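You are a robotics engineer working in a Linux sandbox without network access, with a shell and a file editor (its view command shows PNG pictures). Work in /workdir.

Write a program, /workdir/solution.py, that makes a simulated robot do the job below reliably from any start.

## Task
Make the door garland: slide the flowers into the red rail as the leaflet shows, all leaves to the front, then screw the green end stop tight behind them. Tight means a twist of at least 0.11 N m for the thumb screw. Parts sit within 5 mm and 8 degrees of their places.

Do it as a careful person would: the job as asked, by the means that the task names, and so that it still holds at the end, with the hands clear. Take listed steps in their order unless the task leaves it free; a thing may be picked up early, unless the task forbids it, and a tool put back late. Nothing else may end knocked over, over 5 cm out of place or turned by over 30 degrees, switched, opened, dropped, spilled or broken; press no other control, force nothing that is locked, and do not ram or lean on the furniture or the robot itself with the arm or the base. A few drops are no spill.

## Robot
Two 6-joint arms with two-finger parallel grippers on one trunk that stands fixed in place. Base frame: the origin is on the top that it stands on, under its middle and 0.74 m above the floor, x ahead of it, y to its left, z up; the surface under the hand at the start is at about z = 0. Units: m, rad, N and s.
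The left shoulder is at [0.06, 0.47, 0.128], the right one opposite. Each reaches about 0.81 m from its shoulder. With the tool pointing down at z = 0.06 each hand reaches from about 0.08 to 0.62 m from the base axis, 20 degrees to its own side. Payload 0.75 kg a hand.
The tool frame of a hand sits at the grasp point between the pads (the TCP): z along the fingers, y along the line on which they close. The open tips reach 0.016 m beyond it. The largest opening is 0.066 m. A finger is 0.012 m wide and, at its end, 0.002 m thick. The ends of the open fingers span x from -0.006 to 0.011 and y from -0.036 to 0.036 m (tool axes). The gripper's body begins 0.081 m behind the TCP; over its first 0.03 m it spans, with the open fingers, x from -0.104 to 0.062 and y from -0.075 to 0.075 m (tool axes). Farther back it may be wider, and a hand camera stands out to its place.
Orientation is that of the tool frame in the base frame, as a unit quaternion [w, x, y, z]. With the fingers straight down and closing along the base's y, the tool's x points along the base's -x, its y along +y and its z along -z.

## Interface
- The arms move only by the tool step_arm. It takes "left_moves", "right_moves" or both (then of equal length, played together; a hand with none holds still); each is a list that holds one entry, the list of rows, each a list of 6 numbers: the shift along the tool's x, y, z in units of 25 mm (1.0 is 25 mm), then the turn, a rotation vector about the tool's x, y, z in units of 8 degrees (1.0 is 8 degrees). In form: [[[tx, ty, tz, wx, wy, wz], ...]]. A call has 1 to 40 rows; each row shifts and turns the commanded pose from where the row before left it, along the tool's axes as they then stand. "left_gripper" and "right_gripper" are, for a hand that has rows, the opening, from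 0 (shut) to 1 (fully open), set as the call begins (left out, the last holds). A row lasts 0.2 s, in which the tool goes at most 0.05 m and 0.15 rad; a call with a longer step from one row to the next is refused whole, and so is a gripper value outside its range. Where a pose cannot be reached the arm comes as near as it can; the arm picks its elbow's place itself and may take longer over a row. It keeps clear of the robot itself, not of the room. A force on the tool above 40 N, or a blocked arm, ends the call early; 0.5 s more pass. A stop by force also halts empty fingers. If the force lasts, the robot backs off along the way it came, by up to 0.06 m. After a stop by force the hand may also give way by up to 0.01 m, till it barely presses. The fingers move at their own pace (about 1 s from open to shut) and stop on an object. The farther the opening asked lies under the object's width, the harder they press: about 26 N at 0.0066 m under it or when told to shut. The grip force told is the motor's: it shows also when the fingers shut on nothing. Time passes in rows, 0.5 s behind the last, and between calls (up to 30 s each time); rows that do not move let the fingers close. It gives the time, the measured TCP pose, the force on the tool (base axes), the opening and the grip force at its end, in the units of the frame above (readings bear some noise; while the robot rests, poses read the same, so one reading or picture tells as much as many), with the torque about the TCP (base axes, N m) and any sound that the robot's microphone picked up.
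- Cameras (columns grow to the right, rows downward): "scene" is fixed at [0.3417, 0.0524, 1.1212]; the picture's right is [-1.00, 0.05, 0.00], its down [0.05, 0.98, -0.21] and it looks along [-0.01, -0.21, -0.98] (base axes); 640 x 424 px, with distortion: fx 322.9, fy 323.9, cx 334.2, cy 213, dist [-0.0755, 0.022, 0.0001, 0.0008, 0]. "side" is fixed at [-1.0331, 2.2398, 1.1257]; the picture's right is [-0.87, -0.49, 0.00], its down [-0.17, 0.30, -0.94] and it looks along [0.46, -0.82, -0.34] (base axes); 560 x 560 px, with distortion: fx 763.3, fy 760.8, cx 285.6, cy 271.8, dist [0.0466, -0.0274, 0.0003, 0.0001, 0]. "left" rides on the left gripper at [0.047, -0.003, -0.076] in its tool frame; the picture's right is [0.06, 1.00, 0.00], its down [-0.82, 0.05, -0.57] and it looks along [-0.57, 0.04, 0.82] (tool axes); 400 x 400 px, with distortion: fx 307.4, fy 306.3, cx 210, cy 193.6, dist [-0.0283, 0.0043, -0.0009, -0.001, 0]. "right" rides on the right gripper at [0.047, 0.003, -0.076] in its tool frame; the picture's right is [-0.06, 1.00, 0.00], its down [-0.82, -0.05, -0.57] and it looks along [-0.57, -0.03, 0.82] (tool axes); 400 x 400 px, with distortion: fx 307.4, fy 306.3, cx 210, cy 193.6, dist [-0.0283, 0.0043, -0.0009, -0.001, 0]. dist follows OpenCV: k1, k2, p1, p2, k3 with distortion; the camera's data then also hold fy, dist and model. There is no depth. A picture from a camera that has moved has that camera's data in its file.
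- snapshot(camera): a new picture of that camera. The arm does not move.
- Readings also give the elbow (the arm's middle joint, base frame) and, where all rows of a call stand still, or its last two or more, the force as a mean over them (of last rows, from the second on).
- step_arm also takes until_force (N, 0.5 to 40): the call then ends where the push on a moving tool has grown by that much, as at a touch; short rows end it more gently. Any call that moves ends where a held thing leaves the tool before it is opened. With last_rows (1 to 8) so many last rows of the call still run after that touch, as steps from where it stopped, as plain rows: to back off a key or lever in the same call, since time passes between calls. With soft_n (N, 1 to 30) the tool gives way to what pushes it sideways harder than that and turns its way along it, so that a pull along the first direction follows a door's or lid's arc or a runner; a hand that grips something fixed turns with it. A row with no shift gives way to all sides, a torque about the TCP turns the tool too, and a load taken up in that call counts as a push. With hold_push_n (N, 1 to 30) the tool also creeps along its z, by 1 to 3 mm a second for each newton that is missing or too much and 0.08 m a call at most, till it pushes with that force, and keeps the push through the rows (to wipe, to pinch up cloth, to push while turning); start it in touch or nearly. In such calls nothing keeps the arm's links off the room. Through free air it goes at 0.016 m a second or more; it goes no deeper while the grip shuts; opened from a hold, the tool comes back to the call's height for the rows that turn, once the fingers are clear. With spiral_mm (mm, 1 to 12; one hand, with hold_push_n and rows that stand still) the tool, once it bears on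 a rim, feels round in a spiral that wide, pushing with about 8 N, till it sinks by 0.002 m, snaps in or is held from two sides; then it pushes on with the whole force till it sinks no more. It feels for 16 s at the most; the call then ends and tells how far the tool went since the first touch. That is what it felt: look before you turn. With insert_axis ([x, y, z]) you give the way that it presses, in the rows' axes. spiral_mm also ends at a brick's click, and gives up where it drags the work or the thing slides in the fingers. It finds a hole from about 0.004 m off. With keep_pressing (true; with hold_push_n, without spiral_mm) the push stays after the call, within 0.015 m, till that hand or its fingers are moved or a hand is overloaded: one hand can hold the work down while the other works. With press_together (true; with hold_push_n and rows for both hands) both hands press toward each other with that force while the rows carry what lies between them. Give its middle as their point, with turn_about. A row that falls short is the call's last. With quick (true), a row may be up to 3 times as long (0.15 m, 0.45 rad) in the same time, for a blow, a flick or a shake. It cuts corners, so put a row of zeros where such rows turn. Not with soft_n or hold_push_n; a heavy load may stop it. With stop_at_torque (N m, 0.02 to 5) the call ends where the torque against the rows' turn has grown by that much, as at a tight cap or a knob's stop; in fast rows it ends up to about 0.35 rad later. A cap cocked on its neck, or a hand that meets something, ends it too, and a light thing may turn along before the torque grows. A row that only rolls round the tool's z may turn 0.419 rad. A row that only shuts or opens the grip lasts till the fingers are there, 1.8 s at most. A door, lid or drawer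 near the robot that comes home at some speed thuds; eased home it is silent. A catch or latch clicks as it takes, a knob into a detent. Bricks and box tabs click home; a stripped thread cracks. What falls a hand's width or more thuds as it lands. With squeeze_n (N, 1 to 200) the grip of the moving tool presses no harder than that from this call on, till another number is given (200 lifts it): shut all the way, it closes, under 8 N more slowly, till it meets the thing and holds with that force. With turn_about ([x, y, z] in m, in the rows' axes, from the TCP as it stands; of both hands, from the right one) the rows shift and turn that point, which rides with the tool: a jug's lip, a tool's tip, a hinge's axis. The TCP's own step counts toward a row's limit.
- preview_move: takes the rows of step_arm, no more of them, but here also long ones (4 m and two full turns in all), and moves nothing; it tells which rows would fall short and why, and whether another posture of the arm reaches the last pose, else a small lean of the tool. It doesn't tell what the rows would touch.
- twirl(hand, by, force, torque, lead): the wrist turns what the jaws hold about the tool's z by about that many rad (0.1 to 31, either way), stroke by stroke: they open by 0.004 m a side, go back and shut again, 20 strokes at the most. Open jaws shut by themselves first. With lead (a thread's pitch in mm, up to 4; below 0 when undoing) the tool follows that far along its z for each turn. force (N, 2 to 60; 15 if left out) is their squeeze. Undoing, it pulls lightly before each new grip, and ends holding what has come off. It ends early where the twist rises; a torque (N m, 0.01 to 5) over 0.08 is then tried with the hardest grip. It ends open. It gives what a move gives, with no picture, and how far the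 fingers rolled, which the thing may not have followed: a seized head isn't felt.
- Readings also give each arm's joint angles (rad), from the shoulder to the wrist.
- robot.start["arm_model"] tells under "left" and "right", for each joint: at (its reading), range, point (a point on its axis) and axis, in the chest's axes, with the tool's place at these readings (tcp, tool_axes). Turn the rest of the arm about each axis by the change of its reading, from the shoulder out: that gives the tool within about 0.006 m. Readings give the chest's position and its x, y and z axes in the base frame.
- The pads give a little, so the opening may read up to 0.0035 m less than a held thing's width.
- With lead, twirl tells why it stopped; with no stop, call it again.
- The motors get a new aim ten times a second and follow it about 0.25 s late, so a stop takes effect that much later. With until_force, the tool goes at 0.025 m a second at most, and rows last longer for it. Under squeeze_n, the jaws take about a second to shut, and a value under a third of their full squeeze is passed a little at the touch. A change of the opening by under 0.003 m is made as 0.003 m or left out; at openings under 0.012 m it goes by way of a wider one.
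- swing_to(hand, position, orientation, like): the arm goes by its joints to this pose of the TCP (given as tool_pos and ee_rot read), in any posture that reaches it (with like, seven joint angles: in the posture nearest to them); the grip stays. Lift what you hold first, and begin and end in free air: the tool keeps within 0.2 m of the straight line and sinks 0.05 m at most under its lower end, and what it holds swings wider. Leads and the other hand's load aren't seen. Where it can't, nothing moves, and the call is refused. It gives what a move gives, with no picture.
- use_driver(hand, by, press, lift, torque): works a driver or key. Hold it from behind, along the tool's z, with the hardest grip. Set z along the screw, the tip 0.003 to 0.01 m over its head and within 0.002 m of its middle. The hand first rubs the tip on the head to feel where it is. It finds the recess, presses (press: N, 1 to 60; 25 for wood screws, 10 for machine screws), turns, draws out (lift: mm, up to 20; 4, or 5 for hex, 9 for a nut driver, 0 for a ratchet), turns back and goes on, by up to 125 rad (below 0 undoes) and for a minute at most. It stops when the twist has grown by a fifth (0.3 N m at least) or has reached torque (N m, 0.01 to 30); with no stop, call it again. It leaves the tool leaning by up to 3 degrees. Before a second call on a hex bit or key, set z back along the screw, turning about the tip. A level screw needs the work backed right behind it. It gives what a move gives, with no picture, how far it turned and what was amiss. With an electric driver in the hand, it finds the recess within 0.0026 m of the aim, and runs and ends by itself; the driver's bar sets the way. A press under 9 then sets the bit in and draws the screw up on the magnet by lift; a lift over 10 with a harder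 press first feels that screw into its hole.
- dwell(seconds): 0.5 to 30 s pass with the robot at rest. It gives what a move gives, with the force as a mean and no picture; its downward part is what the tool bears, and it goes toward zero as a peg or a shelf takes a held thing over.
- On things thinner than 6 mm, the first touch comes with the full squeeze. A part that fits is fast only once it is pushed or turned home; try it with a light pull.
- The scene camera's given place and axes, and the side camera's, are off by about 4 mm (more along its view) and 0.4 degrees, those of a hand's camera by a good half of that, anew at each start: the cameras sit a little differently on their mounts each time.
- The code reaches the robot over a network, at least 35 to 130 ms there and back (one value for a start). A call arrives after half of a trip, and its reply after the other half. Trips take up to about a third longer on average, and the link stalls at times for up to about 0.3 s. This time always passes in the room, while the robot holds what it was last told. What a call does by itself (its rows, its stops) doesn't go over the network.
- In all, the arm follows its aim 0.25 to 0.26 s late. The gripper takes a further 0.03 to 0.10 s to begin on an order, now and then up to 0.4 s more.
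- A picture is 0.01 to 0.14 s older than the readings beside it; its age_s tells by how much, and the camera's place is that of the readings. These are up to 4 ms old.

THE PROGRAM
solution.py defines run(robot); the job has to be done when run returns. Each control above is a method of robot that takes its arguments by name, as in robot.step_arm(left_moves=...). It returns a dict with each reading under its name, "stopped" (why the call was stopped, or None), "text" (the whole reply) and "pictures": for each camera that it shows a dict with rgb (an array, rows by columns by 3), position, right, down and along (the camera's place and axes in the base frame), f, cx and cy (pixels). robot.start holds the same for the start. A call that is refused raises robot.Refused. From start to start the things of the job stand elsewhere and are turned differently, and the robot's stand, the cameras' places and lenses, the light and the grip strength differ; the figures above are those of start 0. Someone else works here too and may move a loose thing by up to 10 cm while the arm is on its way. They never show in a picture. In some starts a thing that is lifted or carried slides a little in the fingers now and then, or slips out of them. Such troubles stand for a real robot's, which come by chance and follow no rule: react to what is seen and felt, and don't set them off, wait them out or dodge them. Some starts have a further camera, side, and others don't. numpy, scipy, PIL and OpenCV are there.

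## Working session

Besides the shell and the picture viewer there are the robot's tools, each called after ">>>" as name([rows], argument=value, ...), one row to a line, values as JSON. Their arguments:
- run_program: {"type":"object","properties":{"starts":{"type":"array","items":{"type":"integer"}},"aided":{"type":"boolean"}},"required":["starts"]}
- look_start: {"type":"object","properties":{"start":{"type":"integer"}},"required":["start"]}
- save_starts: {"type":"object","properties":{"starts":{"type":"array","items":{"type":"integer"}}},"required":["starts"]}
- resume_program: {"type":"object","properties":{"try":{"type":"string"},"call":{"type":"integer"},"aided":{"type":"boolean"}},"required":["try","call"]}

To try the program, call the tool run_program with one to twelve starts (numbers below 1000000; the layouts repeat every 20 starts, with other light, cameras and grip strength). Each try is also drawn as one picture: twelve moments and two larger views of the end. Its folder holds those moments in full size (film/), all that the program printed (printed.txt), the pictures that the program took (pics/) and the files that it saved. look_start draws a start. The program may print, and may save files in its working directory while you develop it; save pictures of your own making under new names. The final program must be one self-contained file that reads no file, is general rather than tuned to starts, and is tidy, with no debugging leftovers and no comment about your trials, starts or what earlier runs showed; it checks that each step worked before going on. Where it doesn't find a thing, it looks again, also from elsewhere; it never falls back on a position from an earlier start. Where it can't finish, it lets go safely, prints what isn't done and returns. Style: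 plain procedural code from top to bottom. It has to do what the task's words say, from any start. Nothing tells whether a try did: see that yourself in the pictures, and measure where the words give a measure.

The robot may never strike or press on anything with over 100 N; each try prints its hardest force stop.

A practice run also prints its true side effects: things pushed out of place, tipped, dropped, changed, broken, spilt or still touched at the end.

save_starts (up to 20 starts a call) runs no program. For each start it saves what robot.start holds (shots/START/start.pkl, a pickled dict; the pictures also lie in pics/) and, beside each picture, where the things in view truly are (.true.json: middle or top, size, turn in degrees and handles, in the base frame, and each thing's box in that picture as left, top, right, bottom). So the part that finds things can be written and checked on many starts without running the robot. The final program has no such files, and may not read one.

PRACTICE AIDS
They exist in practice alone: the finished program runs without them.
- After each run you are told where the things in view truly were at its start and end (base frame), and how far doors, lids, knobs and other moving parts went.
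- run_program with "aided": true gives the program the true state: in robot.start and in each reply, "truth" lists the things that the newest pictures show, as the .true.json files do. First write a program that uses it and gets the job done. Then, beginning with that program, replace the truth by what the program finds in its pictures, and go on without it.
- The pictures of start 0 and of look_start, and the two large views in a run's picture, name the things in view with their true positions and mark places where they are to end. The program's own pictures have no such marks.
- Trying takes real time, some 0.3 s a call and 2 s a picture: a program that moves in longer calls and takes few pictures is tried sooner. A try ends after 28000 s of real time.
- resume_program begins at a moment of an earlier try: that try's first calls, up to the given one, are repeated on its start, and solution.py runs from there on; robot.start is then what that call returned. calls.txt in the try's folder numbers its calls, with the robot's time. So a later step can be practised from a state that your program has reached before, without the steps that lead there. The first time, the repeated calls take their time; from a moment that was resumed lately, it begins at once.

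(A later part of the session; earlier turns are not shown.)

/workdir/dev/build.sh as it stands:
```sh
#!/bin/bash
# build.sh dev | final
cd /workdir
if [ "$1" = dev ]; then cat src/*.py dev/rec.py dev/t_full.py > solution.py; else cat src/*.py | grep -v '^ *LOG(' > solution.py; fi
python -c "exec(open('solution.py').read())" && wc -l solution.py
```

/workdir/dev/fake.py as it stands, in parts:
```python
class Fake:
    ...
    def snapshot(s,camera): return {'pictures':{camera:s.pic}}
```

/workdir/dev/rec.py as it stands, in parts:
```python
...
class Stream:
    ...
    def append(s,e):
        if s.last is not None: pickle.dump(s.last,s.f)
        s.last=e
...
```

View /workdir/runs/028_start199/film.png

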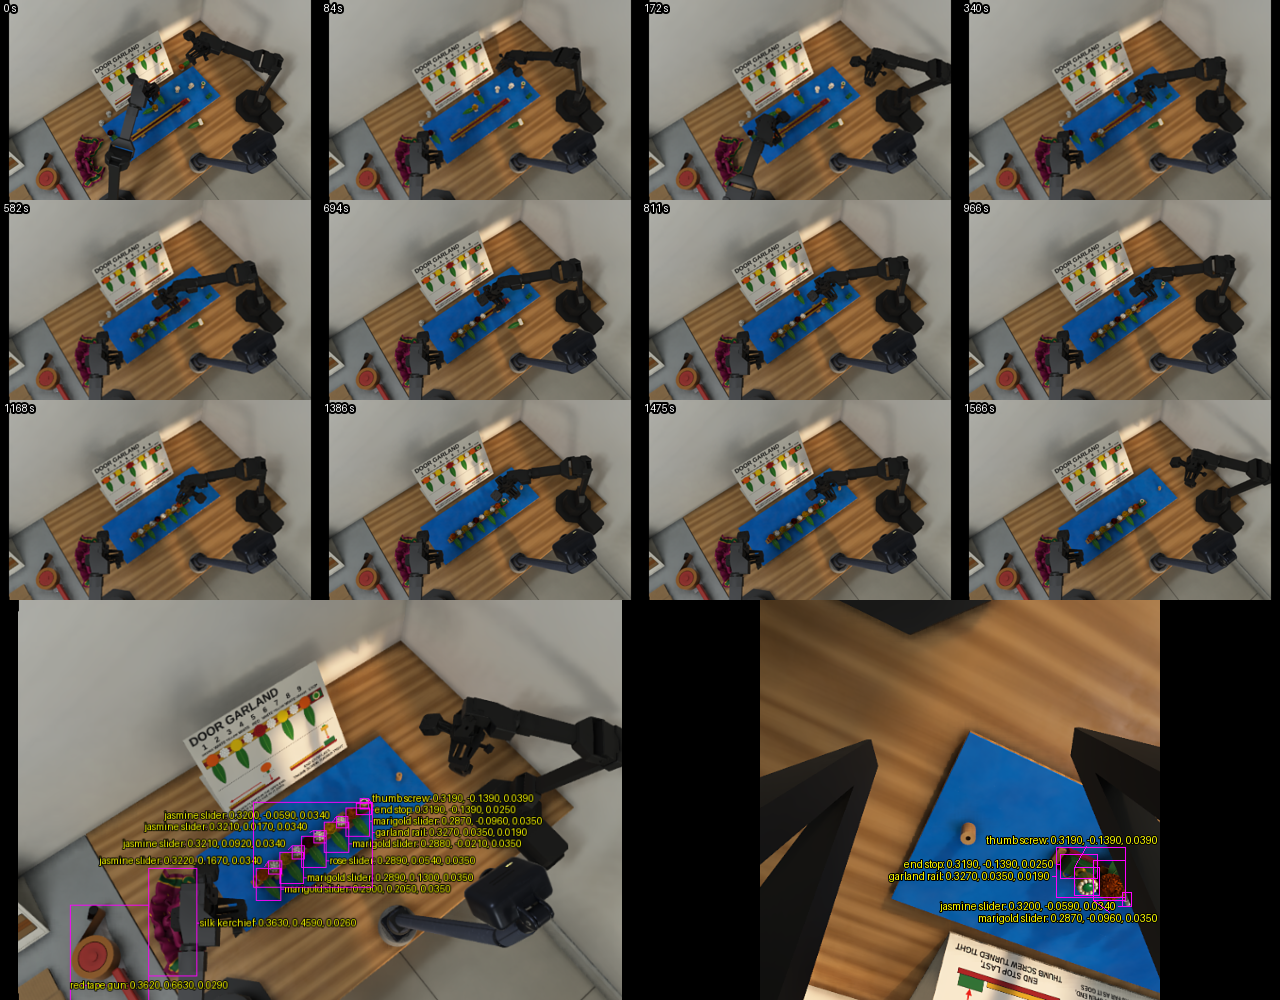

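```bash
cd /workdir && cat > dev/q8.py <<'E'
import sys,glob,cv2,numpy as np,json,os
for run in sys.argv[1:]:
    fs=sorted(glob.glob(f'runs/{run}/pics/*scene*.png')+glob.glob(f'runs/{run}/pics/*scene*.jpg'))
    out=[]
    def blue(f):
        im=cv2.imread(f).astype(np.float32)+8
        return np.clip((im[...,0]/im[...,2]-1.2)/1.0,0,1)
    ref=None
    for f in fs:
        b=blue(f)
        m=(b>0.5).astype(np.uint8)
        m=cv2.morphologyEx(m,cv2.MORPH_OPEN,np.ones((3,3)))
        n,lab,st,_=cv2.connectedComponentsWithStats(m)
        pts=np.argwhere(np.isin(lab,[i for i in range(1,n) if st[i,4]>300]))[:,::-1]
        r=cv2.minAreaRect(pts.astype(np.float32))
        out.append(f"{os.path.basename(f)[:3]}:{r[0][0]:.1f},{r[0][1]:.1f},{max(r[1]):.0f}")
    print(run,' '.join(out))
E
python dev/q8.py 028_start199 028_start97; ls runs/028_start199/pics | head -5; head -5 runs/028_start199/calls.txt | cut -c1-400; grep -n "stopped" runs/028_start199/calls.txt | cut -c1-300
```

```text
028_start199 000:322.2,236.3,242 003:322.6,237.8,244 004:322.5,238.0,244 073:321.2,237.0,244 097:322.0,241.2,239 102:320.4,236.8,244 160:320.4,237.0,244 184:323.3,238.8,245 211:321.0,237.2,244 237:320.5,236.8,244 256:320.2,236.9,244 287:320.5,236.8,244 312:321.3,237.3,244 339:322.5,237.3,244 371:320.5,236.9,244 389:320.4,236.9,244 411:322.8,237.7,244 439:320.3,237.0,244 459:320.2,236.9,244 483:323.6,239.4,244 514:320.4,237.1,244 538:320.4,236.8,244 558:320.3,237.0,244 584:323.9,239.5,244 618:320.6,237.1,244 636:320.7,237.2,244 662:320.7,237.2,244 673:320.6,237.1,244 702:320.6,237.1,244 703:320.6,237.1,244 742:322.5,238.9,245 851:318.1,239.4,245 853:318.1,239.4,244 893:315.9,242.6,246 895:314.4,241.7,246
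028_start97 000:298.0,190.3,291 003:297.8,190.8,291 004:298.0,190.6,291 071:297.9,190.3,290 092:296.1,191.5,290 118:297.8,190.3,290 139:295.8,191.5,290 169:297.8,190.4,291 188:295.9,191.4,290 219:297.3,190.4,290 237:295.9,191.4,290 261:297.2,191.0,291 286:297.5,190.5,291 304:295.7,191.8,290 326:295.9,191.5,290 347:297.1,190.5,290 373:296.9,190.5,290 390:297.3,190.4,290 412:297.8,190.5,291 437:297.4,190.3,290 455:297.7,190.5,291 480:297.6,190.4,291 489:297.7,190.4,291 509:297.4,190.3,290 510:297.6,190.4,291 555:296.1,191.2,291
000_left.json
000_left.png
000_right.json
000_right.png
000_scene.json
1 2.4 s step_arm
2 4.6 s step_arm
3 4.6 s snapshot
4 5.4 s snapshot
5 7.3 s step_arm
```

```bash
cd /workdir && ls runs/028_start199/pics/*.png | xargs -n1 basename | awk -F_ '$1>700' | tr '\n' ' '; echo; sed -n '640,900p' runs/028_start199/calls.txt | awk '{printf "%s:%s%s ", $1,$2,($4=="snapshot"?"P":"")}'; echo; cat dev/q7.py; cat runs/028_start199/pics/000_right.json
```

```text
701_right.png 702_scene.png 703_scene.png 705_right.png 714_right.png 718_right.png 719_right.png 728_right.png 737_right.png 741_right.png 742_scene.png 744_right.png 851_scene.png 853_scene.png 855_left.png 857_left.png 859_left.png 861_left.png 863_left.png 866_right.png 868_right.png 870_right.png 872_right.png 874_right.png 876_right.png 878_right.png 880_right.png 882_right.png 893_scene.png 895_scene.png 897_left.png 899_left.png 901_left.png 903_left.png 905_left.png 908_right.png 910_right.png 912_right.png 914_right.png 916_right.png 918_right.png 920_right.png 922_right.png 924_right.png 941_right.png 
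640:1037.2 641:1038.1 642:1039.1 643:1040.1 644:1041.0 645:1042.0 646:1044.6 647:1045.9 648:1053.3 649:1053.4P 650:1054.8 651:1055.8 652:1056.7 653:1057.7 654:1057.7P 655:1059.0 656:1059.9 657:1060.9 658:1061.8 659:1063.4 660:1064.8 661:1066.4 662:1066.5P 663:1066.8P 664:1067.0P 665:1071.7 666:1071.7P 667:1073.1 668:1074.1 669:1075.2 670:1076.2 671:1077.2 672:1079.7 673:1081.1 674:1083.6 675:1083.7P 676:1085.2 677:1086.1 678:1087.1 679:1087.1P 680:1087.4P 681:1088.9 682:1089.9 683:1090.8 684:1091.8 685:1092.7 686:1093.7 687:1094.7 688:1095.6 689:1095.7P 690:1096.8 691:1097.8 692:1098.7 693:1099.7 694:1100.7 695:1101.6 696:1102.6 697:1103.5 698:1103.6P 699:1105.3 700:1106.7 701:1107.9 702:1107.9P 703:1108.2P 704:1112.5 705:1112.6P 706:1118.0 707:1119.2 708:1120.2 709:1121.1 710:1122.1 711:1123.0 712:1124.0 713:1125.0 714:1125.9 715:1126.9 716:1128.8 717:1137.6 718:1139.0 719:1139.9 720:1140.9 721:1141.9 722:1142.8 723:1144.8 724:1153.1 725:1154.5 726:1163.2 727:1164.7 728:1165.7 729:1167.6 730:1176.0 731:1177.4 732:1179.1 733:1187.5 734:1189.0 735:1197.6 736:1199.1 737:1200.1 738:1201.0 739:1202.0 740:1203.0 741:1204.9 742:1213.3 743:1214.7 744:1215.6 745:1216.6 746:1217.8 747:1218.8 748:1220.5 749:1229.3 750:1230.6 751:1239.2 752:1240.8 753:1241.7 754:1242.7 755:1243.7 756:1244.6 757:1246.6 758:1255.0 759:1256.3 760:1257.3 761:1258.2 762:1259.2 763:1260.1 764:1261.9 765:1270.3 766:1271.6 767:1280.2 768:1281.8 769:1282.7 770:1283.7 771:1284.6 772:1285.6 773:1287.3 774:1295.7 775:1297.1 776:1298.0 777:1299.0 778:1301.2 779:1309.5 780:1310.9 781:1319.6 782:1321.1 783:1322.1 784:1323.0 785:1324.0 786:1325.0 787:1326.9 788:1335.3 789:1336.7 790:1337.6 791:1338.6 792:1339.5 793:1340.5 794:1342.3 795:1355.3 796:1356.7 797:1365.2 798:1366.2 799:1367.2 800:1368.1 801:1369.1 802:1370.0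 803:1371.8 804:1381.2 805:1383.0 806:1384.3 807:1385.9 808:1385.9P 809:1390.0 810:1390.1P 811:1392.2 812:1392.2P 813:1399.8 814:1399.8P 815:1402.2 816:1402.2P 817:1405.0 818:1405.0P 819:1409.9 820:1410.0P 821:1414.9 822:1417.5 823:1417.5P 824:1420.3 825:1420.3P 826:1428.6 827:1428.7P 828:1431.0 829:1431.0P 830:1433.2 831:1433.2P 832:1435.7 833:1435.8P 834:1441.1 835:1441.1P 836:1443.3 837:1443.3P 838:1446.0 839:1446.0P 840:1451.5 841:1452.6 842:1453.8 843:1454.8 844:1456.5 845:1470.3 846:1471.9 847:1473.3 848:1474.8 849:1474.9P 850:1478.6 851:1478.7P 852:1481.2 853:1481.2P 854:1488.8 855:1488.8P 856:1491.2 857:1491.2P 858:1493.9 859:1494.0P 860:1499.0 861:1499.0P 862:1502.5 863:1504.7 864:1504.8P 865:1507.5 866:1507.6P 867:1515.7 868:1515.8P 869:1518.3 870:1518.3P 871:1520.4 872:1520.5P 873:1523.0 874:1523.1P 875:1528.4 876:1528.4P 877:1530.5 878:1530.6P 879:1533.6 880:1533.6P 881:1539.2 882:1540.4 883:1541.3 884:1542.3 885:1543.3 886:1544.3 887:1545.2 888:1546.2 889:1547.2 890:1548.1 891:1549.9 892:1552.9 893:1554.3 894:1556.0 895:1560.8 896:1560.9P 897:1562.4 898:1566.2 
__name__='x'
exec(open('/workdir/dev/q1.py').read())
run,st=sys.argv[1],int(sys.argv[2])
R=begin(run,st)
for n,f in pics(run,'right'):
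    if n==0: continue
    v=see(f); free_pixels(v,[]); out=[]
    for i,k in enumerate(ORDER):
        crown=KINDS[k]['parts'][2:]; P=S['board']@frame([0,.345-.0376*i,RAIL_FLOOR])
        if np.linalg.norm(P[:3,3]-v['pose'][:3,3])>.21: continue
        g,a=overlap([v],crown,P)
        if g<250 or g<.45*a: continue
        pose,found,_=fit([v],crown,P,[.001,.003,.0005,.01,.01,.03],reaches=(6,4,3,3),spacing=3)
        if found>.5: out.append('%d:%+.1f'%(i+1,(inverse(P)@pose)[1,3]*1e3))
    if out: print(n,*out,end=' | ')
{"position": [0.3342, -0.2893, 0.3342], "right": [0.059, 0.9982, -0.0057], "down": [0.8233, -0.0453, 0.5659], "along": [0.5646, -0.038, -0.8245], "f": 307.4, "cx": 210.0, "cy": 193.6, "fy": 306.3, "dist": [-0.0283, 0.0043, -0.0009, -0.001, 0], "model": "radial", "age_s": 0.055}
```

```bash
cd /workdir; for s in 98 219; do tail -60 runs/028_start$s/calls.txt | awk '{printf "%s:%.1f%s ", $1,$2-p,($4=="snapshot"?"P":""); p=$2}'; echo; done; sed -n 1,400p src/10_arm.py
```

```text
706:1238.3 707:1.0 708:1.1 709:1.8 710:8.8 711:2.3 712:8.7 713:1.6 714:1.1 715:2.0 716:8.5 717:2.0 718:1.0 719:1.9 720:10.4 721:1.5 722:8.8 723:1.7 724:1.0 725:1.1 726:2.0 727:11.7 728:2.3 729:1.1 730:1.8 731:8.5 732:2.3 733:8.7 734:1.6 735:1.9 736:11.2 737:1.8 738:1.1 739:1.1 740:1.0 741:1.1 742:1.8 743:10.1 744:2.4 745:8.6 746:1.7 747:1.0 748:1.1 749:1.2 750:1.1 751:2.0 752:9.3 753:2.2 754:1.1 755:2.0 756:4.7 757:1.4 758:2.0 759:1.8 760:1.7 761:1.8 762:3.7 763:0.2P 764:1.6 765:3.9 
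656:1058.5 657:0.9 658:1.0 659:1.7 660:8.4 661:1.3 662:1.0 663:1.0 664:0.9 665:1.0 666:1.9 667:8.4 668:1.5 669:8.6 670:1.6 671:0.9 672:1.0 673:1.7 674:8.8 675:1.4 676:1.9 677:8.4 678:1.3 679:8.6 680:1.6 681:0.9 682:1.0 683:0.9 684:1.0 685:1.9 686:8.4 687:1.4 688:0.9 689:1.0 690:0.9 691:1.0 692:1.7 693:8.4 694:1.3 695:8.6 696:1.6 697:0.9 698:1.0 699:0.9 700:1.0 701:2.0 702:8.3 703:1.4 704:0.9 705:1.0 706:0.9 707:1.0 708:1.7 709:2.2 710:1.4 711:1.8 712:2.9 713:0.1P 714:1.6 715:3.8 
# ---------------------------------------------------------------- frames

X, Y, Z = np.eye(3)
MM = 0.001
DEG = math.pi / 180


def turn(vector):
    """Rotation matrix of a rotation vector."""
    return cv2.Rodrigues(np.asarray(vector, float))[0]


def turn_of(matrix):
    """Rotation vector of a rotation matrix."""
    return Rotation.from_matrix(matrix).as_rotvec()


def frame(position=(0, 0, 0), axes=None):
    pose = np.eye(4)
    pose[:3, 3] = position
    if axes is not None:
        pose[:3, :3] = axes
    return pose


def inverse(pose):
    return frame(-pose[:3, :3].T @ pose[:3, 3], pose[:3, :3].T)


def apply(pose, points):
    return np.asarray(points, float) @ pose[:3, :3].T + pose[:3, 3]


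def shifted(pose, shift):
    return frame(pose[:3, 3] + shift, pose[:3, :3])


def backed(pose, distance):
    """A tool's pose drawn back along its fingers."""
    return shifted(pose, -distance * pose[:3, 2])


def at_height(pose, z):
    return shifted(pose, (z - pose[2, 3]) * Z)


def unit(vector):
    return np.asarray(vector, float) / max(np.linalg.norm(vector), 1e-12)


def wrap(angle):
    return (angle + math.pi) % (2 * math.pi) - math.pi


def heading(vector):
    return math.atan2(vector[1], vector[0])


def angle_between(a, b):
    return math.acos(np.clip(unit(a) @ unit(b), -1, 1))


def tilt_of(pose):
    return angle_between(pose[:3, 2], Z)


def shortest_turn(a, b):
    """Rotation vector that takes direction a to direction b."""
    return unit(np.cross(a, b)) * angle_between(a, b)


def nudged(pose, step, pivot):
    """A pose shifted and turned about one of its own points; the step is in the outer frame."""
    point = apply(pose, pivot)
    spin = turn(step[3:])
    return frame(point + step[:3] + spin @ (pose[:3, 3] - point), spin @ pose[:3, :3])


def step_between(pose, other, pivot):
    return np.r_[apply(other, pivot) - apply(pose, pivot), turn_of(other[:3, :3] @ pose[:3, :3].T)]


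def down(yaw, pitch=0.0):
    """Tool axes with the fingers down and the camera looking along yaw.
    A positive pitch raises the camera's side of the hand."""
    return turn(yaw * Z) @ turn(pitch * Y) @ np.diag([-1.0, 1.0, -1.0])


# ---------------------------------------------------------------- arm

HANDS = ("left", "right")
SIDE = {"left": 1, "right": -1}
UPPER_ARM = np.array([0.05955, 0.0, 0.3])
FOREARM, HAND_LENGTH = 0.3, 0.2
JOINT_LOW = np.array([-3.0, -1.75, 0.42, -2.95, 0.25, -2.98])
JOINT_HIGH = np.array([3.0, 1.18, 3.0, 2.95, 2.15, 2.98])
FULL_OPENING = 0.066

S = {}  # what is known of the robot and the room during a run


def shoulder(hand):
    return S["shoulder"][hand]


def forward(hand, q):
    axes = turn(q[0] * Z) @ turn(q[1] * Y)
    place = shoulder(hand) + axes @ UPPER_ARM
    axes = axes @ turn(q[2] * Y)
    place = place + FOREARM * axes[:, 2]
    axes = axes @ turn(q[3] * Z) @ turn(q[4] * Y) @ turn(q[5] * Z)
    return frame(place + HAND_LENGTH * axes[:, 2], axes)


def joints_for(hand, pose):
    wrist = pose[:3, 3] - HAND_LENGTH * pose[:3, 2] - shoulder(hand)
    upper = np.linalg.norm(UPPER_ARM)
    crank = math.atan2(UPPER_ARM[0], UPPER_ARM[2])
    bend = math.acos(np.clip((wrist @ wrist - upper ** 2 - FOREARM ** 2) / (2 * upper * FOREARM), -1, 1))
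    waist = heading(wrist)
    lift = (math.atan2(math.hypot(wrist[0], wrist[1]), wrist[2]) - crank
            - math.atan2(FOREARM * math.sin(bend), upper + FOREARM * math.cos(bend)))
    rest = (turn(waist * Z) @ turn((lift + bend + crank) * Y)).T @ pose[:3, :3]
    return np.array([waist, lift, bend + crank, math.atan2(rest[1, 2], rest[0, 2]),
                     math.acos(np.clip(rest[2, 2], -1, 1)), math.atan2(rest[2, 1], -rest[2, 0])])


def give(q, errors):
    """How far the joints truly stand from their readings: a fixed part and one that grows with the arm's reach."""
    forearm = math.sin(q[1] + q[2])
    return errors[:6] + [0, errors[18] * (math.sin(q[1] + 0.2) + forearm - 1.2), errors[19] * (forearm - 0.9), 0, 0, 0]


def tool_at(hand, q, errors):
    return nudged(np.eye(4), errors[6:12], shoulder(hand)) @ forward(hand, q + give(q, errors))


def readings_for(hand, pose):
    """The joint readings at which the tool truly has this pose."""
    errors = S["errors"][hand]
    q = joints_for(hand, inverse(nudged(np.eye(4), errors[6:12], shoulder(hand))) @ pose)
    return q - give(q, errors)


def can_reach(hand, pose, margin=0.04):
    q = readings_for(hand, pose)
    return (q > JOINT_LOW + margin).all() and (q < JOINT_HIGH - margin).all()


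def note(reply):
    S["reply"] = reply
    return reply


def read_pose(hand):
    w, x, y, z = S["reply"][hand + "_ee_rot"]
    return frame(S["reply"][hand + "_tool_pos"], Rotation.from_quat([x, y, z, w]).as_matrix())


def read_joints(hand):
    return joints_for(hand, read_pose(hand))


def tool(hand):
    return tool_at(hand, read_joints(hand), S["errors"][hand])


def opening(hand):
    return S["reply"][hand + "_gripper_width"]


def lead(hand, q, way):
    """How far each joint's aim has to lie ahead of it while it moves the given way (+1 or -1)."""
    pose = forward(hand, q)
    reach = np.linalg.norm((pose[:3, 3] - 0.14 * pose[:3, 2] - shoulder(hand))[:2])
    sag = np.array([0, -0.048 * reach, -0.010, 0, 0.003, 0])
    friction = np.array([0.003, 0.006 + 0.034 * reach, 0.010, 0.003, 0.004, 0.003])
    return sag + way * friction * S["friction"][hand]


def lean_and_yaw(hand, pose):
    """An orientation as a lean from straight down and a yaw within the wrist's range."""
    lean = shortest_turn(-Z, pose[:3, 2])
    yaw = heading(-(turn(-lean) @ pose[:3, 0]))
    q = joints_for(hand, pose)
    middle = q[0] - q[5] - 0.5 * q[3]
    return lean, middle + wrap(yaw - middle)


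def straight_path(hand, start, end, speed):
    (lean0, yaw0), (lean1, yaw1) = lean_and_yaw(hand, start), lean_and_yaw(hand, end)
    shift = end[:3, 3] - start[:3, 3]
    swing = np.linalg.norm(lean1 - lean0) + abs(yaw1 - yaw0)
    count = 1 + int(max(np.linalg.norm(shift) / (0.2 * speed), swing / min(0.105, speed)))
    return [frame(start[:3, 3] + t * shift, turn(lean0 + t * (lean1 - lean0)) @ down(yaw0 + t * (yaw1 - yaw0)))
            for t in np.arange(1, count + 1) / count]


def send_aims(hand, aims, rest=1, **options):
    """Plays a list of joint aims as rows; returns why it was stopped, or None."""
    rows, before = [], forward(hand, S["aim"][hand])
    for q in aims:
        after = forward(hand, q)
        step = inverse(before) @ after
        swing = turn_of(step[:3, :3])
        parts = 1 + int(max(np.linalg.norm(step[:3, 3]) / 0.048, np.linalg.norm(swing) / 0.145))
        for k in range(parts):
            shift = turn(-swing * k / parts) @ step[:3, 3] / parts
            rows.append([*(shift / 0.025), *(swing / parts / (8 * DEG))])
        before = after
    rows += [[0.0] * 6] * rest
    if aims:
        S["aim"][hand] = np.array(aims[-1])
    robot = S["robot"]
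    for first in range(0, len(rows), 40):
        moves = {hand + "_moves": [rows[first:first + 40]]}
        reply = note(robot.step_arm(**moves, **S["order"].pop(hand, {}), **options))
        stopped = reply["stopped"]
        if not stopped and "out of reach" in reply["text"]:
            stopped = "out of reach"
            with contextlib.suppress(robot.Refused):  # a swing to where the tool is brings the command back to it
                note(robot.swing_to(hand=hand, position=reply[hand + "_tool_pos"], orientation=reply[hand + "_ee_rot"]))
        if stopped:
            S["aim"][hand] = read_joints(hand)
            S["way"][hand] = np.zeros(6)
            return stopped
    return None


def follow(hand, joint_path, touching=False, **options):
    """Moves through joint angles, with the aims set ahead by what friction and sag take."""
    at, old_way = read_joints(hand), S["way"][hand]
    way, stretch, aim, aims = old_way.copy(), np.zeros(6), S["aim"][hand].copy(), []
    for q in joint_path:
        moves = np.abs(q - at) > 0.0004
        new_way = np.where(moves, np.sign(q - at), way)
        stretch = np.where(new_way == way, stretch, 0) + np.where(moves, np.abs(q - at), 0)
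        way, at = new_way, np.where(moves, q, at)
        aim = np.where(moves, q + lead(hand, q, way), aim)
        aims.append(aim)
    stopped = send_aims(hand, aims, **options)
    if stopped:
        return stopped
    S["way"][hand] = way
    if not touching:
        q = read_joints(hand)
        short = (at - q) * way
        span = np.abs(lead(hand, q, 1) - lead(hand, q, -1))
        reversed_ = (way * old_way < 0) & (stretch > 0.004) & (stretch < 0.25)
        change = np.where(reversed_, np.clip(0.25 * short / span, -0.1, 0.1), 0)
        S["friction"][hand] = np.clip(S["friction"][hand] * (1 + change), 0.5, 1.7)
        slid = (stretch > 0.0015) & (short < 0.8 * stretch)
        S["aim"][hand] = np.where(slid, q + lead(hand, q, way), S["aim"][hand])
    return None


def move(hand, poses, speed=0.16, **options):
    """Moves the tool in straight lines through poses."""
    path, at = [], tool(hand)
    for pose in poses:
        path += straight_path(hand, at, pose, speed)
        at = pose
    return follow(hand, [readings_for(hand, pose) for pose in path], **options)


def settle(hand, pose, point=(0, 0, 0), within=0.0005, tries=5, slack=None):
    """Corrects in small steps till a point of the tool is in place; along the direction slack it matters little.
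    Each joint that moves lands a little off, the shoulder and the elbow most when turned back, so few are used."""
    scale, turned_back = np.diag([1, 1, 0.6, 0.06, 0.06, 0.06]), np.array([0, 1, 1, 0, 0, 0])
    if slack is not None:
        scale[:3, :3] = np.eye(3) - 0.85 * np.outer(slack, slack)
        scale[3:, 3:], turned_back = 0.04 * np.eye(3), 4 * turned_back
    for _ in range(tries):
        here, q, way = tool(hand), read_joints(hand), S["way"][hand]
        miss = scale @ step_between(here, pose, point)
        if np.linalg.norm(miss[:3]) < within and np.linalg.norm(miss[3:]) < 3 * within:
            break
        slopes = scale @ np.column_stack([step_between(here, tool_at(hand, q + 1e-5 * axis, S["errors"][hand]), point)
                                          for axis in np.eye(6)]) / 1e-5

        def likely_miss(step):
            scatter = 0.002 * (step != 0) * (1 + (step * way < 0) * turned_back)
            return np.sum((miss - slopes @ step) ** 2) + np.sum((slopes * scatter) ** 2)

        step = min((used * np.linalg.lstsq(slopes * used, miss, rcond=None)[0]
                    for used in map(np.array, np.ndindex((2,) * 6)) if used[:5].any()), key=likely_miss)
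        if follow(hand, [q + step]):
            break
        stuck = (np.abs(step) > 0.0004) & ((read_joints(hand) - q) * step < 0.3 * step ** 2)
        S["aim"][hand] -= stuck * (0.3 * step + 0.08 * np.sign(step) * (lead(hand, q, 1) - lead(hand, q, -1)))
    return step_between(tool(hand), pose, point)


def set_grip(hand, width, rest=1, **options):
    """Sets the fingers' opening; without rest, they only begin to move with the arm's next move."""
    S["order"][hand] = {hand + "_gripper": min(1.0, width / FULL_OPENING), **options}
    return send_aims(hand, [], rest=rest)


def start_arms(robot):
    S.clear()
    S.update(robot=robot, reply=robot.start, shoulder={}, aim={}, way={}, friction={}, errors={}, order={})
    for hand in HANDS:
        S["shoulder"][hand] = np.add(robot.start["chest position"], robot.start["arm_model"][hand]["point"][1])
        S["friction"][hand] = np.ones(6)
        S["errors"][hand] = np.zeros(20)
        S["way"][hand] = np.zeros(6)
        q = read_joints(hand)
        S["aim"][hand] = q + lead(hand, q, 0)
```

```bash
cd /workdir && cat > dev/probe_twist.py <<'E'
import numpy as np, math
def run(robot):
    def roll(a,n=1,rest=2,**k):
        return robot.step_arm(right_moves=[[[0,0,0,0,0,math.degrees(a)/8]]*n+[[0]*6]*rest],**k)
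    def yaw():
        t=robot.snapshot(camera='right')['truth']
        s=[x for x in t if 'screw' in str(x.get('name'))]
        return s[0] if s else None
    def show(tag,r,y=False):
        s=yaw() if y else None
        t=[v for k,v in s.items() if 'turn' in k or 'yaw' in k] if s else ''
        return '%s q=%.3f T=%.2f w=%.1f %s'%(tag,r['right_joint angles'][-1],r['right_wrist_torque'][2],1e3*r['right_gripper_width'],t)
    print(yaw())
    print(' | '.join([show('b',roll(-0.06,3))]+[show('f',roll(0.04)) for _ in range(4)]))
    r=roll(0,5,right_gripper=0,squeeze_n=200); print(show('grip',r,True),r['right_finger_force'])
    print(' | '.join(show('f',roll(0.03),True) for _ in range(6)))
    print(' | '.join(show('b',roll(-0.06,2),True) for _ in range(9)))
    print(' | '.join(show('f',roll(0.07),True) for _ in range(15)))
E
cp dev/probe_twist.py solution.py
```

```text
(no output)
```

>>> resume_program(try="028_start219", call=710, aided=true)

```text
start 219: the program ran to its end; ended at 1245 s after 68 calls; force stops 0; side effects: toran screw is still touched; picture: runs/029_start219/film.png
truly, at the start (base frame, m): marigold slider middle [0.52, -0.327, 0.017], turned 6.0 degrees; jasmine slider middle [0.524, 0.229, 0.016], turned -37.0 degrees; marigold slider middle [0.395, 0.03, 0.029], turned 171.0 degrees; jasmine slider middle [0.409, -0.178, 0.028], turned 139.0 degrees; rose slider middle [0.379, 0.278, 0.029], turned -83.0 degrees; jasmine slider middle [0.376, -0.257, 0.028], turned 92.0 degrees; marigold slider middle [0.174, -0.125, 0.01], turned -16.0 degrees; jasmine slider middle [0.502, 0.291, 0.016], turned 131.0 degrees; marigold slider middle [0.425, -0.061, 0.029], turned -93.0 degrees; end stop middle [0.263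, -0.298, 0.02], turned -82.0 degrees; thumb screw middle [0.333, -0.308, 0.04], turned 90.0 degrees; garland rail middle [0.324, 0.012, 0.019], turned -90.0 degrees; door garland board middle [0.353, -0.028, 0.017], turned -90.0 degrees; door garland leaflet middle [0.609, -0.022, 0.133], turned -90.0 degrees; silk kerchief middle [0.363, 0.459, 0.026], its own corners [[0.255, 0.44, 0.064], [0.275, 0.555, 0.0], [0.503, 0.421, 0.001], [0.413, 0.335, 0.036]], 27% lying open
truly, at the end (base frame, m): marigold slider middle [0.285, -0.12, 0.035], turned -89.0 degrees; jasmine slider middle [0.318, -0.006, 0.034], turned -90.0 degrees; marigold slider middle [0.286, 0.107, 0.035], turned -90.0 degrees; jasmine slider middle [0.318, 0.07, 0.034], turned 90.0 degrees; rose slider middle [0.285, 0.032, 0.035], turned -90.0 degrees; jasmine slider middle [0.319, 0.145, 0.034], turned -90.0 degrees; marigold slider middle [0.284, -0.043, 0.035], turned -90.0 degrees; jasmine slider middle [0.318, -0.081, 0.034], turned -90.0 degrees; marigold slider middle [0.286, 0.183, 0.035], turned -90.0 degrees; end stop middle [0.317, -0.162, 0.026], turned -90.0 degrees; thumb screw middle [0.317, -0.162, 0.039], turned 95.0 degrees; door garland board middle [0.353, -0.028, 0.017], turned -90.0 degrees; garland rail middle [0.324, 0.012, 0.019], turned -90.0 degrees; silk kerchief middle [0.363, 0.459, 0.026], its own corners [[0.255, 0.44, 0.064], [0.275, 0.555, 0.0], [0.503, 0.421, 0.001], [0.413, 0.335, 0.036]], 27% lying open; door garland leaflet middle [0.609, -0.022, 0.133], turned -90.0 degrees; red tape gun middle [0.362, 0.663, 0.029], turned 2.0 degrees
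{'name': 'thumb screw', 'centre': [0.317, -0.162, 0.039], 'size': [0.025, 0.025, 0.049], 'yaw': 109.0, 'tilt': 0, 'foot_top_z': [0.014, 0.064]}
b q=-0.291 T=-0.07 w=35.7  | f q=-0.258 T=-0.01 w=35.7  | f q=-0.213 T=0.00 w=35.7  | f q=-0.176 T=-0.01 w=35.7  | f q=-0.138 T=0.01 w=35.7 
grip q=-0.136 T=-0.06 w=23.6 [109.0] 33.2
f q=-0.115 T=0.15 w=23.6 [108.0] | f q=-0.089 T=0.20 w=23.6 [106.0] | f q=-0.058 T=0.24 w=23.6 [105.0] | f q=-0.033 T=0.22 w=23.6 [103.0] | f q=-0.002 T=0.22 w=23.6 [101.0] | f q=0.028 T=0.25 w=23.6 [100.0]
b q=-0.065 T=-0.10 w=23.4 [100.0] | b q=-0.180 T=-0.17 w=23.3 [103.0] | b q=-0.297 T=-0.10 w=23.3 [109.0] | b q=-0.421 T=-0.11 w=23.3 [116.0] | b q=-0.548 T=-0.09 w=23.3 [124.0] | b q=-0.668 T=-0.07 w=23.3 [130.0] | b q=-0.791 T=-0.01 w=23.3 [137.0] | b q=-0.913 T=-0.05 w=23.3 [144.0] | b q=-1.031 T=0.02 w=23.3 [151.0]
f q=-0.967 T=0.00 w=23.3 [148.0] | f q=-0.895 T=0.04 w=23.3 [143.0] | f q=-0.831 T=0.04 w=23.3 [140.0] | f q=-0.763 T=0.03 w=23.3 [136.0] | f q=-0.689 T=0.06 w=23.3 [132.0] | f q=-0.625 T=0.06 w=23.3 [128.0] | f q=-0.553 T=0.11 w=23.3 [124.0] | f q=-0.485 T=0.18 w=23.3 [120.0] | f q=-0.414 T=0.16 w=23.3 [116.0] | f q=-0.347 T=0.16 w=23.3 [112.0] | f q=-0.279 T=0.19 w=23.3 [108.0] | f q=-0.209 T=0.25 w=23.3 [105.0] | f q=-0.141 T=0.24 w=23.3 [102.0] | f q=-0.077 T=0.33 w=23.4 [99.0] | f q=-0.003 T=0.26 w=23.4 [95.0]
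```

>>> resume_program(try="028_start98", call=760, aided=true)

```text
start 98: the program ran to its end; ended at 1474 s after 68 calls; force stops 0; side effects: toran screw is still touched; picture: runs/030_start98/film.png
truly, at the start (base frame, m): marigold slider middle [0.188, -0.18, 0.02], turned -103.0 degrees; jasmine slider middle [0.391, 0.319, 0.014], turned 178.0 degrees; marigold slider middle [0.43, 0.011, 0.029], turned -102.0 degrees; jasmine slider middle [0.529, -0.308, 0.016], turned 33.0 degrees; rose slider middle [0.428, 0.135, 0.029], turned 17.0 degrees; jasmine slider middle [0.376, -0.438, 0.016], turned -55.0 degrees; marigold slider middle [0.422, -0.238, 0.029], turned -90.0 degrees; jasmine slider middle [0.507, 0.23, 0.014], turned 83.0 degrees; marigold slider middle [0.422, -0.098, 0.029], turned -90.0 degrees; end stop middle [0.248, -0.28, 0.02], turned 155.0 degrees; thumb screw middle [0.322, -0.259, 0.025], turned -95.0 degrees; garland rail middle [0.324, 0.012, 0.019], turned -90.0 degrees; door garland board middle [0.353, -0.028, 0.017], turned -90.0 degrees; door garland leaflet middle [0.615, -0.019, 0.133], turned -94.0 degrees; silk kerchief middle [0.362, 0.459, 0.026], its own corners [[0.254, 0.44, 0.064], [0.275, 0.555, 0.0], [0.502, 0.421, 0.001], [0.413, 0.335, 0.036]], 27% lying open
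truly, at the end (base frame, m): marigold slider middle [0.286, 0.184, 0.035], turned -90.0 degrees; jasmine slider middle [0.317, -0.08, 0.034], turned -90.0 degrees; marigold slider middle [0.284, -0.042, 0.035], turned -90.0 degrees; jasmine slider middle [0.318, 0.146, 0.034], turned -90.0 degrees; rose slider middle [0.285, 0.033, 0.035], turned -90.0 degrees; jasmine slider middle [0.318, 0.071, 0.034], turned -90.0 degrees; marigold slider middle [0.286, 0.108, 0.035], turned -90.0 degrees; jasmine slider middle [0.317, -0.004, 0.034], turned 90.0 degrees; marigold slider middle [0.285, -0.117, 0.035], turned -90.0 degrees; end stop middle [0.317, -0.16, 0.026], turned 89.0 degrees; thumb screw middle [0.317, -0.161, 0.039], turned 108.0 degrees; door garland board middle [0.353, -0.027, 0.017], turned -90.0 degrees; garland rail middle [0.324, 0.013, 0.019], turned -90.0 degrees; silk kerchief middle [0.362, 0.459, 0.025], its own corners [[0.255, 0.44, 0.064], [0.275, 0.555, 0.0], [0.502, 0.421, 0.001], [0.408, 0.334, 0.036]], 27% lying open; door garland leaflet middle [0.615, -0.019, 0.133], turned -94.0 degrees; red tape gun middle [0.361, 0.663, 0.029], turned 2.0 degrees
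{'name': 'thumb screw', 'centre': [0.317, -0.161, 0.039], 'size': [0.025, 0.025, 0.049], 'yaw': 113.0, 'tilt': 0, 'foot_top_z': [0.014, 0.064]}
b q=0.079 T=-0.04 w=36.5  | f q=0.110 T=0.04 w=36.5  | f q=0.150 T=0.00 w=36.5  | f q=0.194 T=0.00 w=36.5  | f q=0.230 T=0.02 w=36.5 
grip q=0.230 T=0.03 w=23.2 [113.0] 32.6
f q=0.250 T=0.19 w=23.2 [112.0] | f q=0.279 T=0.23 w=23.2 [111.0] | f q=0.307 T=0.24 w=23.2 [110.0] | f q=0.335 T=0.24 w=23.6 [109.0] | f q=0.363 T=0.26 w=23.6 [108.0] | f q=0.391 T=0.29 w=23.6 [106.0]
b q=0.318 T=-0.25 w=23.2 [108.0] | b q=0.192 T=-0.20 w=23.2 [114.0] | b q=0.073 T=-0.21 w=23.2 [121.0] | b q=-0.054 T=-0.18 w=23.2 [128.0] | b q=-0.169 T=-0.13 w=23.2 [135.0] | b q=-0.291 T=-0.08 w=23.2 [142.0] | b q=-0.415 T=-0.03 w=23.2 [149.0] | b q=-0.538 T=-0.10 w=23.2 [156.0] | b q=-0.656 T=-0.06 w=23.2 [162.0]
f q=-0.602 T=0.10 w=23.2 [159.0] | f q=-0.527 T=0.02 w=23.2 [155.0] | f q=-0.457 T=0.07 w=23.2 [151.0] | f q=-0.386 T=0.04 w=23.2 [147.0] | f q=-0.323 T=0.12 w=23.2 [144.0] | f q=-0.257 T=0.15 w=23.2 [140.0] | f q=-0.187 T=0.19 w=23.2 [136.0] | f q=-0.117 T=0.20 w=23.2 [132.0] | f q=-0.049 T=0.15 w=23.2 [128.0] | f q=0.023 T=0.15 w=23.2 [125.0] | f q=0.084 T=0.22 w=23.2 [122.0] | f q=0.155 T=0.24 w=23.2 [118.0] | f q=0.229 T=0.24 w=23.2 [115.0] | f q=0.295 T=0.30 w=23.6 [112.0] | f q=0.365 T=0.31 w=23.6 [108.0]
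```

```bash
cd /workdir && sed -n '770,810p;838,850p;878,900p' runs/028_start199/calls.txt | awk '{printf "%s:%.1f%s ", $1,$2-p,($4=="snapshot"?"P":""); p=$2}'
```

```text
770:1283.7 771:0.9 772:1.0 773:1.7 774:8.4 775:1.4 776:0.9 777:1.0 778:2.2 779:8.3 780:1.4 781:8.7 782:1.5 783:1.0 784:0.9 785:1.0 786:1.0 787:1.9 788:8.4 789:1.4 790:0.9 791:1.0 792:0.9 793:1.0 794:1.8 795:13.0 796:1.4 797:8.5 798:1.0 799:1.0 800:0.9 801:1.0 802:0.9 803:1.8 804:9.4 805:1.8 806:1.3 807:1.6 808:0.0P 809:4.1 810:0.1P 838:55.9 839:0.0P 840:5.5 841:1.1 842:1.2 843:1.0 844:1.7 845:13.8 846:1.6 847:1.4 848:1.5 849:0.1P 850:3.7 878:52.0P 879:3.0 880:0.0P 881:5.6 882:1.2 883:0.9 884:1.0 885:1.0 886:1.0 887:0.9 888:1.0 889:1.0 890:0.9 891:1.8 892:3.0 893:1.4 894:1.7 895:4.8 896:0.1P 897:1.5 898:3.8 
```

```bash
cd /workdir; cat > dev/probe_twist2.py <<'E'
import numpy as np, math
def run(robot):
    def roll(a,n=1,rest=2,**k):
        return robot.step_arm(right_moves=[[[0,0,0,0,0,math.degrees(a)/8]]*n+[[0]*6]*rest],**k)
    def yaw():
        t=robot.snapshot(camera='right')['truth']
        s=[x for x in t if 'screw' in str(x.get('name'))]
        return s[0] if s else None
    def show(tag,r,y=False):
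        s=yaw() if y else None
        t=(s['yaw'],s['centre'][:2]) if s else ''
        return '%s q=%.2f T=%.2f w=%.1f F=%s %s'%(tag,r['right_joint angles'][-1],r['right_wrist_torque'][2],1e3*r['right_gripper_width'],np.round(r['right_contact_force']).astype(int),t)
    print(robot.start['text'])
    r=roll(0,1); print(show('grip',r,True),r['right_finger_force'])
    print('\n'.join(show('f',roll(0.06,2),True) for _ in range(22)))
E
cp dev/probe_twist2.py solution.py
```

```text
(no output)
```

>>> resume_program(try="028_start199", call=794, aided=true)

```text
start 199: the program ran to its end; ended at 1375 s after 46 calls; force stops 0; side effects: toran screw is still touched; picture: runs/031_start199/film.png
truly, at the start (base frame, m): marigold slider middle [0.52, -0.327, 0.017], turned 6.0 degrees; jasmine slider middle [0.524, 0.229, 0.016], turned -37.0 degrees; marigold slider middle [0.395, 0.03, 0.029], turned 171.0 degrees; jasmine slider middle [0.409, -0.178, 0.028], turned 139.0 degrees; rose slider middle [0.379, 0.278, 0.029], turned -83.0 degrees; jasmine slider middle [0.376, -0.257, 0.028], turned 92.0 degrees; marigold slider middle [0.174, -0.125, 0.01], turned -16.0 degrees; jasmine slider middle [0.502, 0.291, 0.016], turned 131.0 degrees; marigold slider middle [0.425, -0.061, 0.029], turned -93.0 degrees; end stop middle [0.263, -0.298, 0.02], turned -82.0 degrees; thumb screw middle [0.333, -0.308, 0.04], turned 90.0 degrees; garland rail middle [0.324, 0.012, 0.019], turned -90.0 degrees; door garland board middle [0.353, -0.028, 0.017], turned -90.0 degrees; door garland leaflet middle [0.609, -0.022, 0.133], turned -90.0 degrees
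truly, at the end (base frame, m): marigold slider middle [0.285, 0.168, 0.035], turned -90.0 degrees; jasmine slider middle [0.318, -0.02, 0.034], turned 90.0 degrees; marigold slider middle [0.285, 0.093, 0.035], turned -90.0 degrees; jasmine slider middle [0.318, 0.055, 0.034], turned 90.0 degrees; rose slider middle [0.285, 0.018, 0.035], turned -90.0 degrees; jasmine slider middle [0.318, 0.131, 0.034], turned -90.0 degrees; marigold slider middle [0.285, -0.057, 0.035], turned -90.0 degrees; jasmine slider middle [0.318, -0.095, 0.034], turned 90.0 degrees; marigold slider middle [0.286, -0.133, 0.035], turned -90.0 degrees; end stop middle [0.319, -0.174, 0.025], turned 90.0 degrees; thumb screw middle [0.318, -0.174, 0.039], turned 68.0 degrees; door garland board middle [0.353, -0.039, 0.017], turned -90.0 degrees; garland rail middle [0.324, 0.0, 0.019], turned -90.0 degrees; silk kerchief middle [0.363, 0.459, 0.026], its own corners [[0.255, 0.44, 0.064], [0.275, 0.555, 0.0], [0.503, 0.421, 0.001], [0.413, 0.335, 0.036]], 27% lying open; door garland leaflet middle [0.609, -0.022, 0.133], turned -90.0 degrees; red tape gun middle [0.362, 0.663, 0.029], turned 2.0 degrees
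time_s: 1342.3
left_tool_pos: [0.2017, 0.3746, 0.2639]
left_ee_rot: [-0.079, 0.243, 0.965, 0.059]
left_contact_force: [3.8, -2.3, -2.7]
left_mean force: [2.69, -2.79, -2.08]
left_wrist_torque: [-0.05, -0.15, -0.03]
left_gripper_width: 0.0657
left_finger_force: 0.0
left_joint angles: [0.646, -0.49, 0.0, 1.93, -0.049, 1.894, 0.14]
left_elbow: [-0.0109, 0.5229, 0.4211]
right_tool_pos: [0.3141, -0.1627, 0.0696]
right_ee_rot: [-0.023, -0.514, 0.856, 0.048]
right_contact_force: [-4.8, -4.9, -0.1]
right_mean force: [-4.66, -3.76, 0.1]
right_wrist_torque: [0.21, -0.28, 0.01]
right_gripper_width: 0.0241
right_finger_force: 21.1
right_joint angles: [0.827, 0.255, 0.0, 1.782, 0.117, 1.124, -0.305]
right_elbow: [0.15, -0.3721, 0.403]
right joints allow a turn about the tool's z of: [3.316, -2.618]
chest position: [-0.0002, -0.0001, 0.1281]
chest axes: [[1.0, 0.0, 0.0], [0.0, 1.0, 0.0], [0.0, 0.0, 1.0]]
grip q=-0.30 T=0.00 w=24.1 F=[-5 -5  0] (96.0, [0.318, -0.161]) 20.8
f q=-0.19 T=0.20 w=24.1 F=[-3 -2  2] (92.0, [0.318, -0.162])
f q=-0.08 T=0.10 w=23.8 F=[-2 -1  2] (92.0, [0.318, -0.162])
f q=0.04 T=0.27 w=23.4 F=[0 0 2] (90.0, [0.318, -0.162])
f q=0.16 T=0.25 w=23.4 F=[-4 -3  1] (84.0, [0.318, -0.162])
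f q=0.28 T=0.21 w=23.8 F=[-4 -3  1] (79.0, [0.318, -0.162])
f q=0.39 T=0.27 w=23.8 F=[-7 -7  0] (74.0, [0.318, -0.162])
f q=0.52 T=0.21 w=24.1 F=[-7 -7  0] (73.0, [0.318, -0.162])
f q=0.64 T=0.19 w=24.1 F=[-3 -2  1] (72.0, [0.318, -0.162])
f q=0.77 T=0.07 w=23.8 F=[-2 -3  1] (72.0, [0.318, -0.162])
f q=0.88 T=0.22 w=23.4 F=[-6 -6  1] (72.0, [0.317, -0.162])
f q=1.00 T=0.27 w=23.8 F=[-4 -4  1] (71.0, [0.318, -0.162])
f q=1.12 T=0.26 w=24.1 F=[-5 -2  5] (70.0, [0.318, -0.162])
f q=1.25 T=0.05 w=23.8 F=[-8 -7  1] (69.0, [0.319, -0.162])
f q=1.37 T=0.11 w=23.4 F=[-4 -2  1] (69.0, [0.319, -0.162])
f q=1.50 T=0.11 w=22.8 F=[-7 -1  1] (69.0, [0.319, -0.162])
f q=1.61 T=0.09 w=21.8 F=[-4  3  0] (69.0, [0.319, -0.162])
f q=1.73 T=0.23 w=20.8 F=[0 7 0] (69.0, [0.319, -0.163])
f q=1.83 T=0.30 w=20.5 F=[-1  6  1] (68.0, [0.319, -0.164])
f q=1.96 T=0.12 w=18.5 F=[-10  -2   0] (68.0, [0.319, -0.166])
f q=2.09 T=0.07 w=17.2 F=[-8 -2  0] (68.0, [0.318, -0.167])
f q=2.21 T=0.00 w=0.0 F=[-4 -4 -2] (68.0, [0.318, -0.174])
f q=2.32 T=0.06 w=0.0 F=[-2 -2 -1] (68.0, [0.318, -0.174])
```

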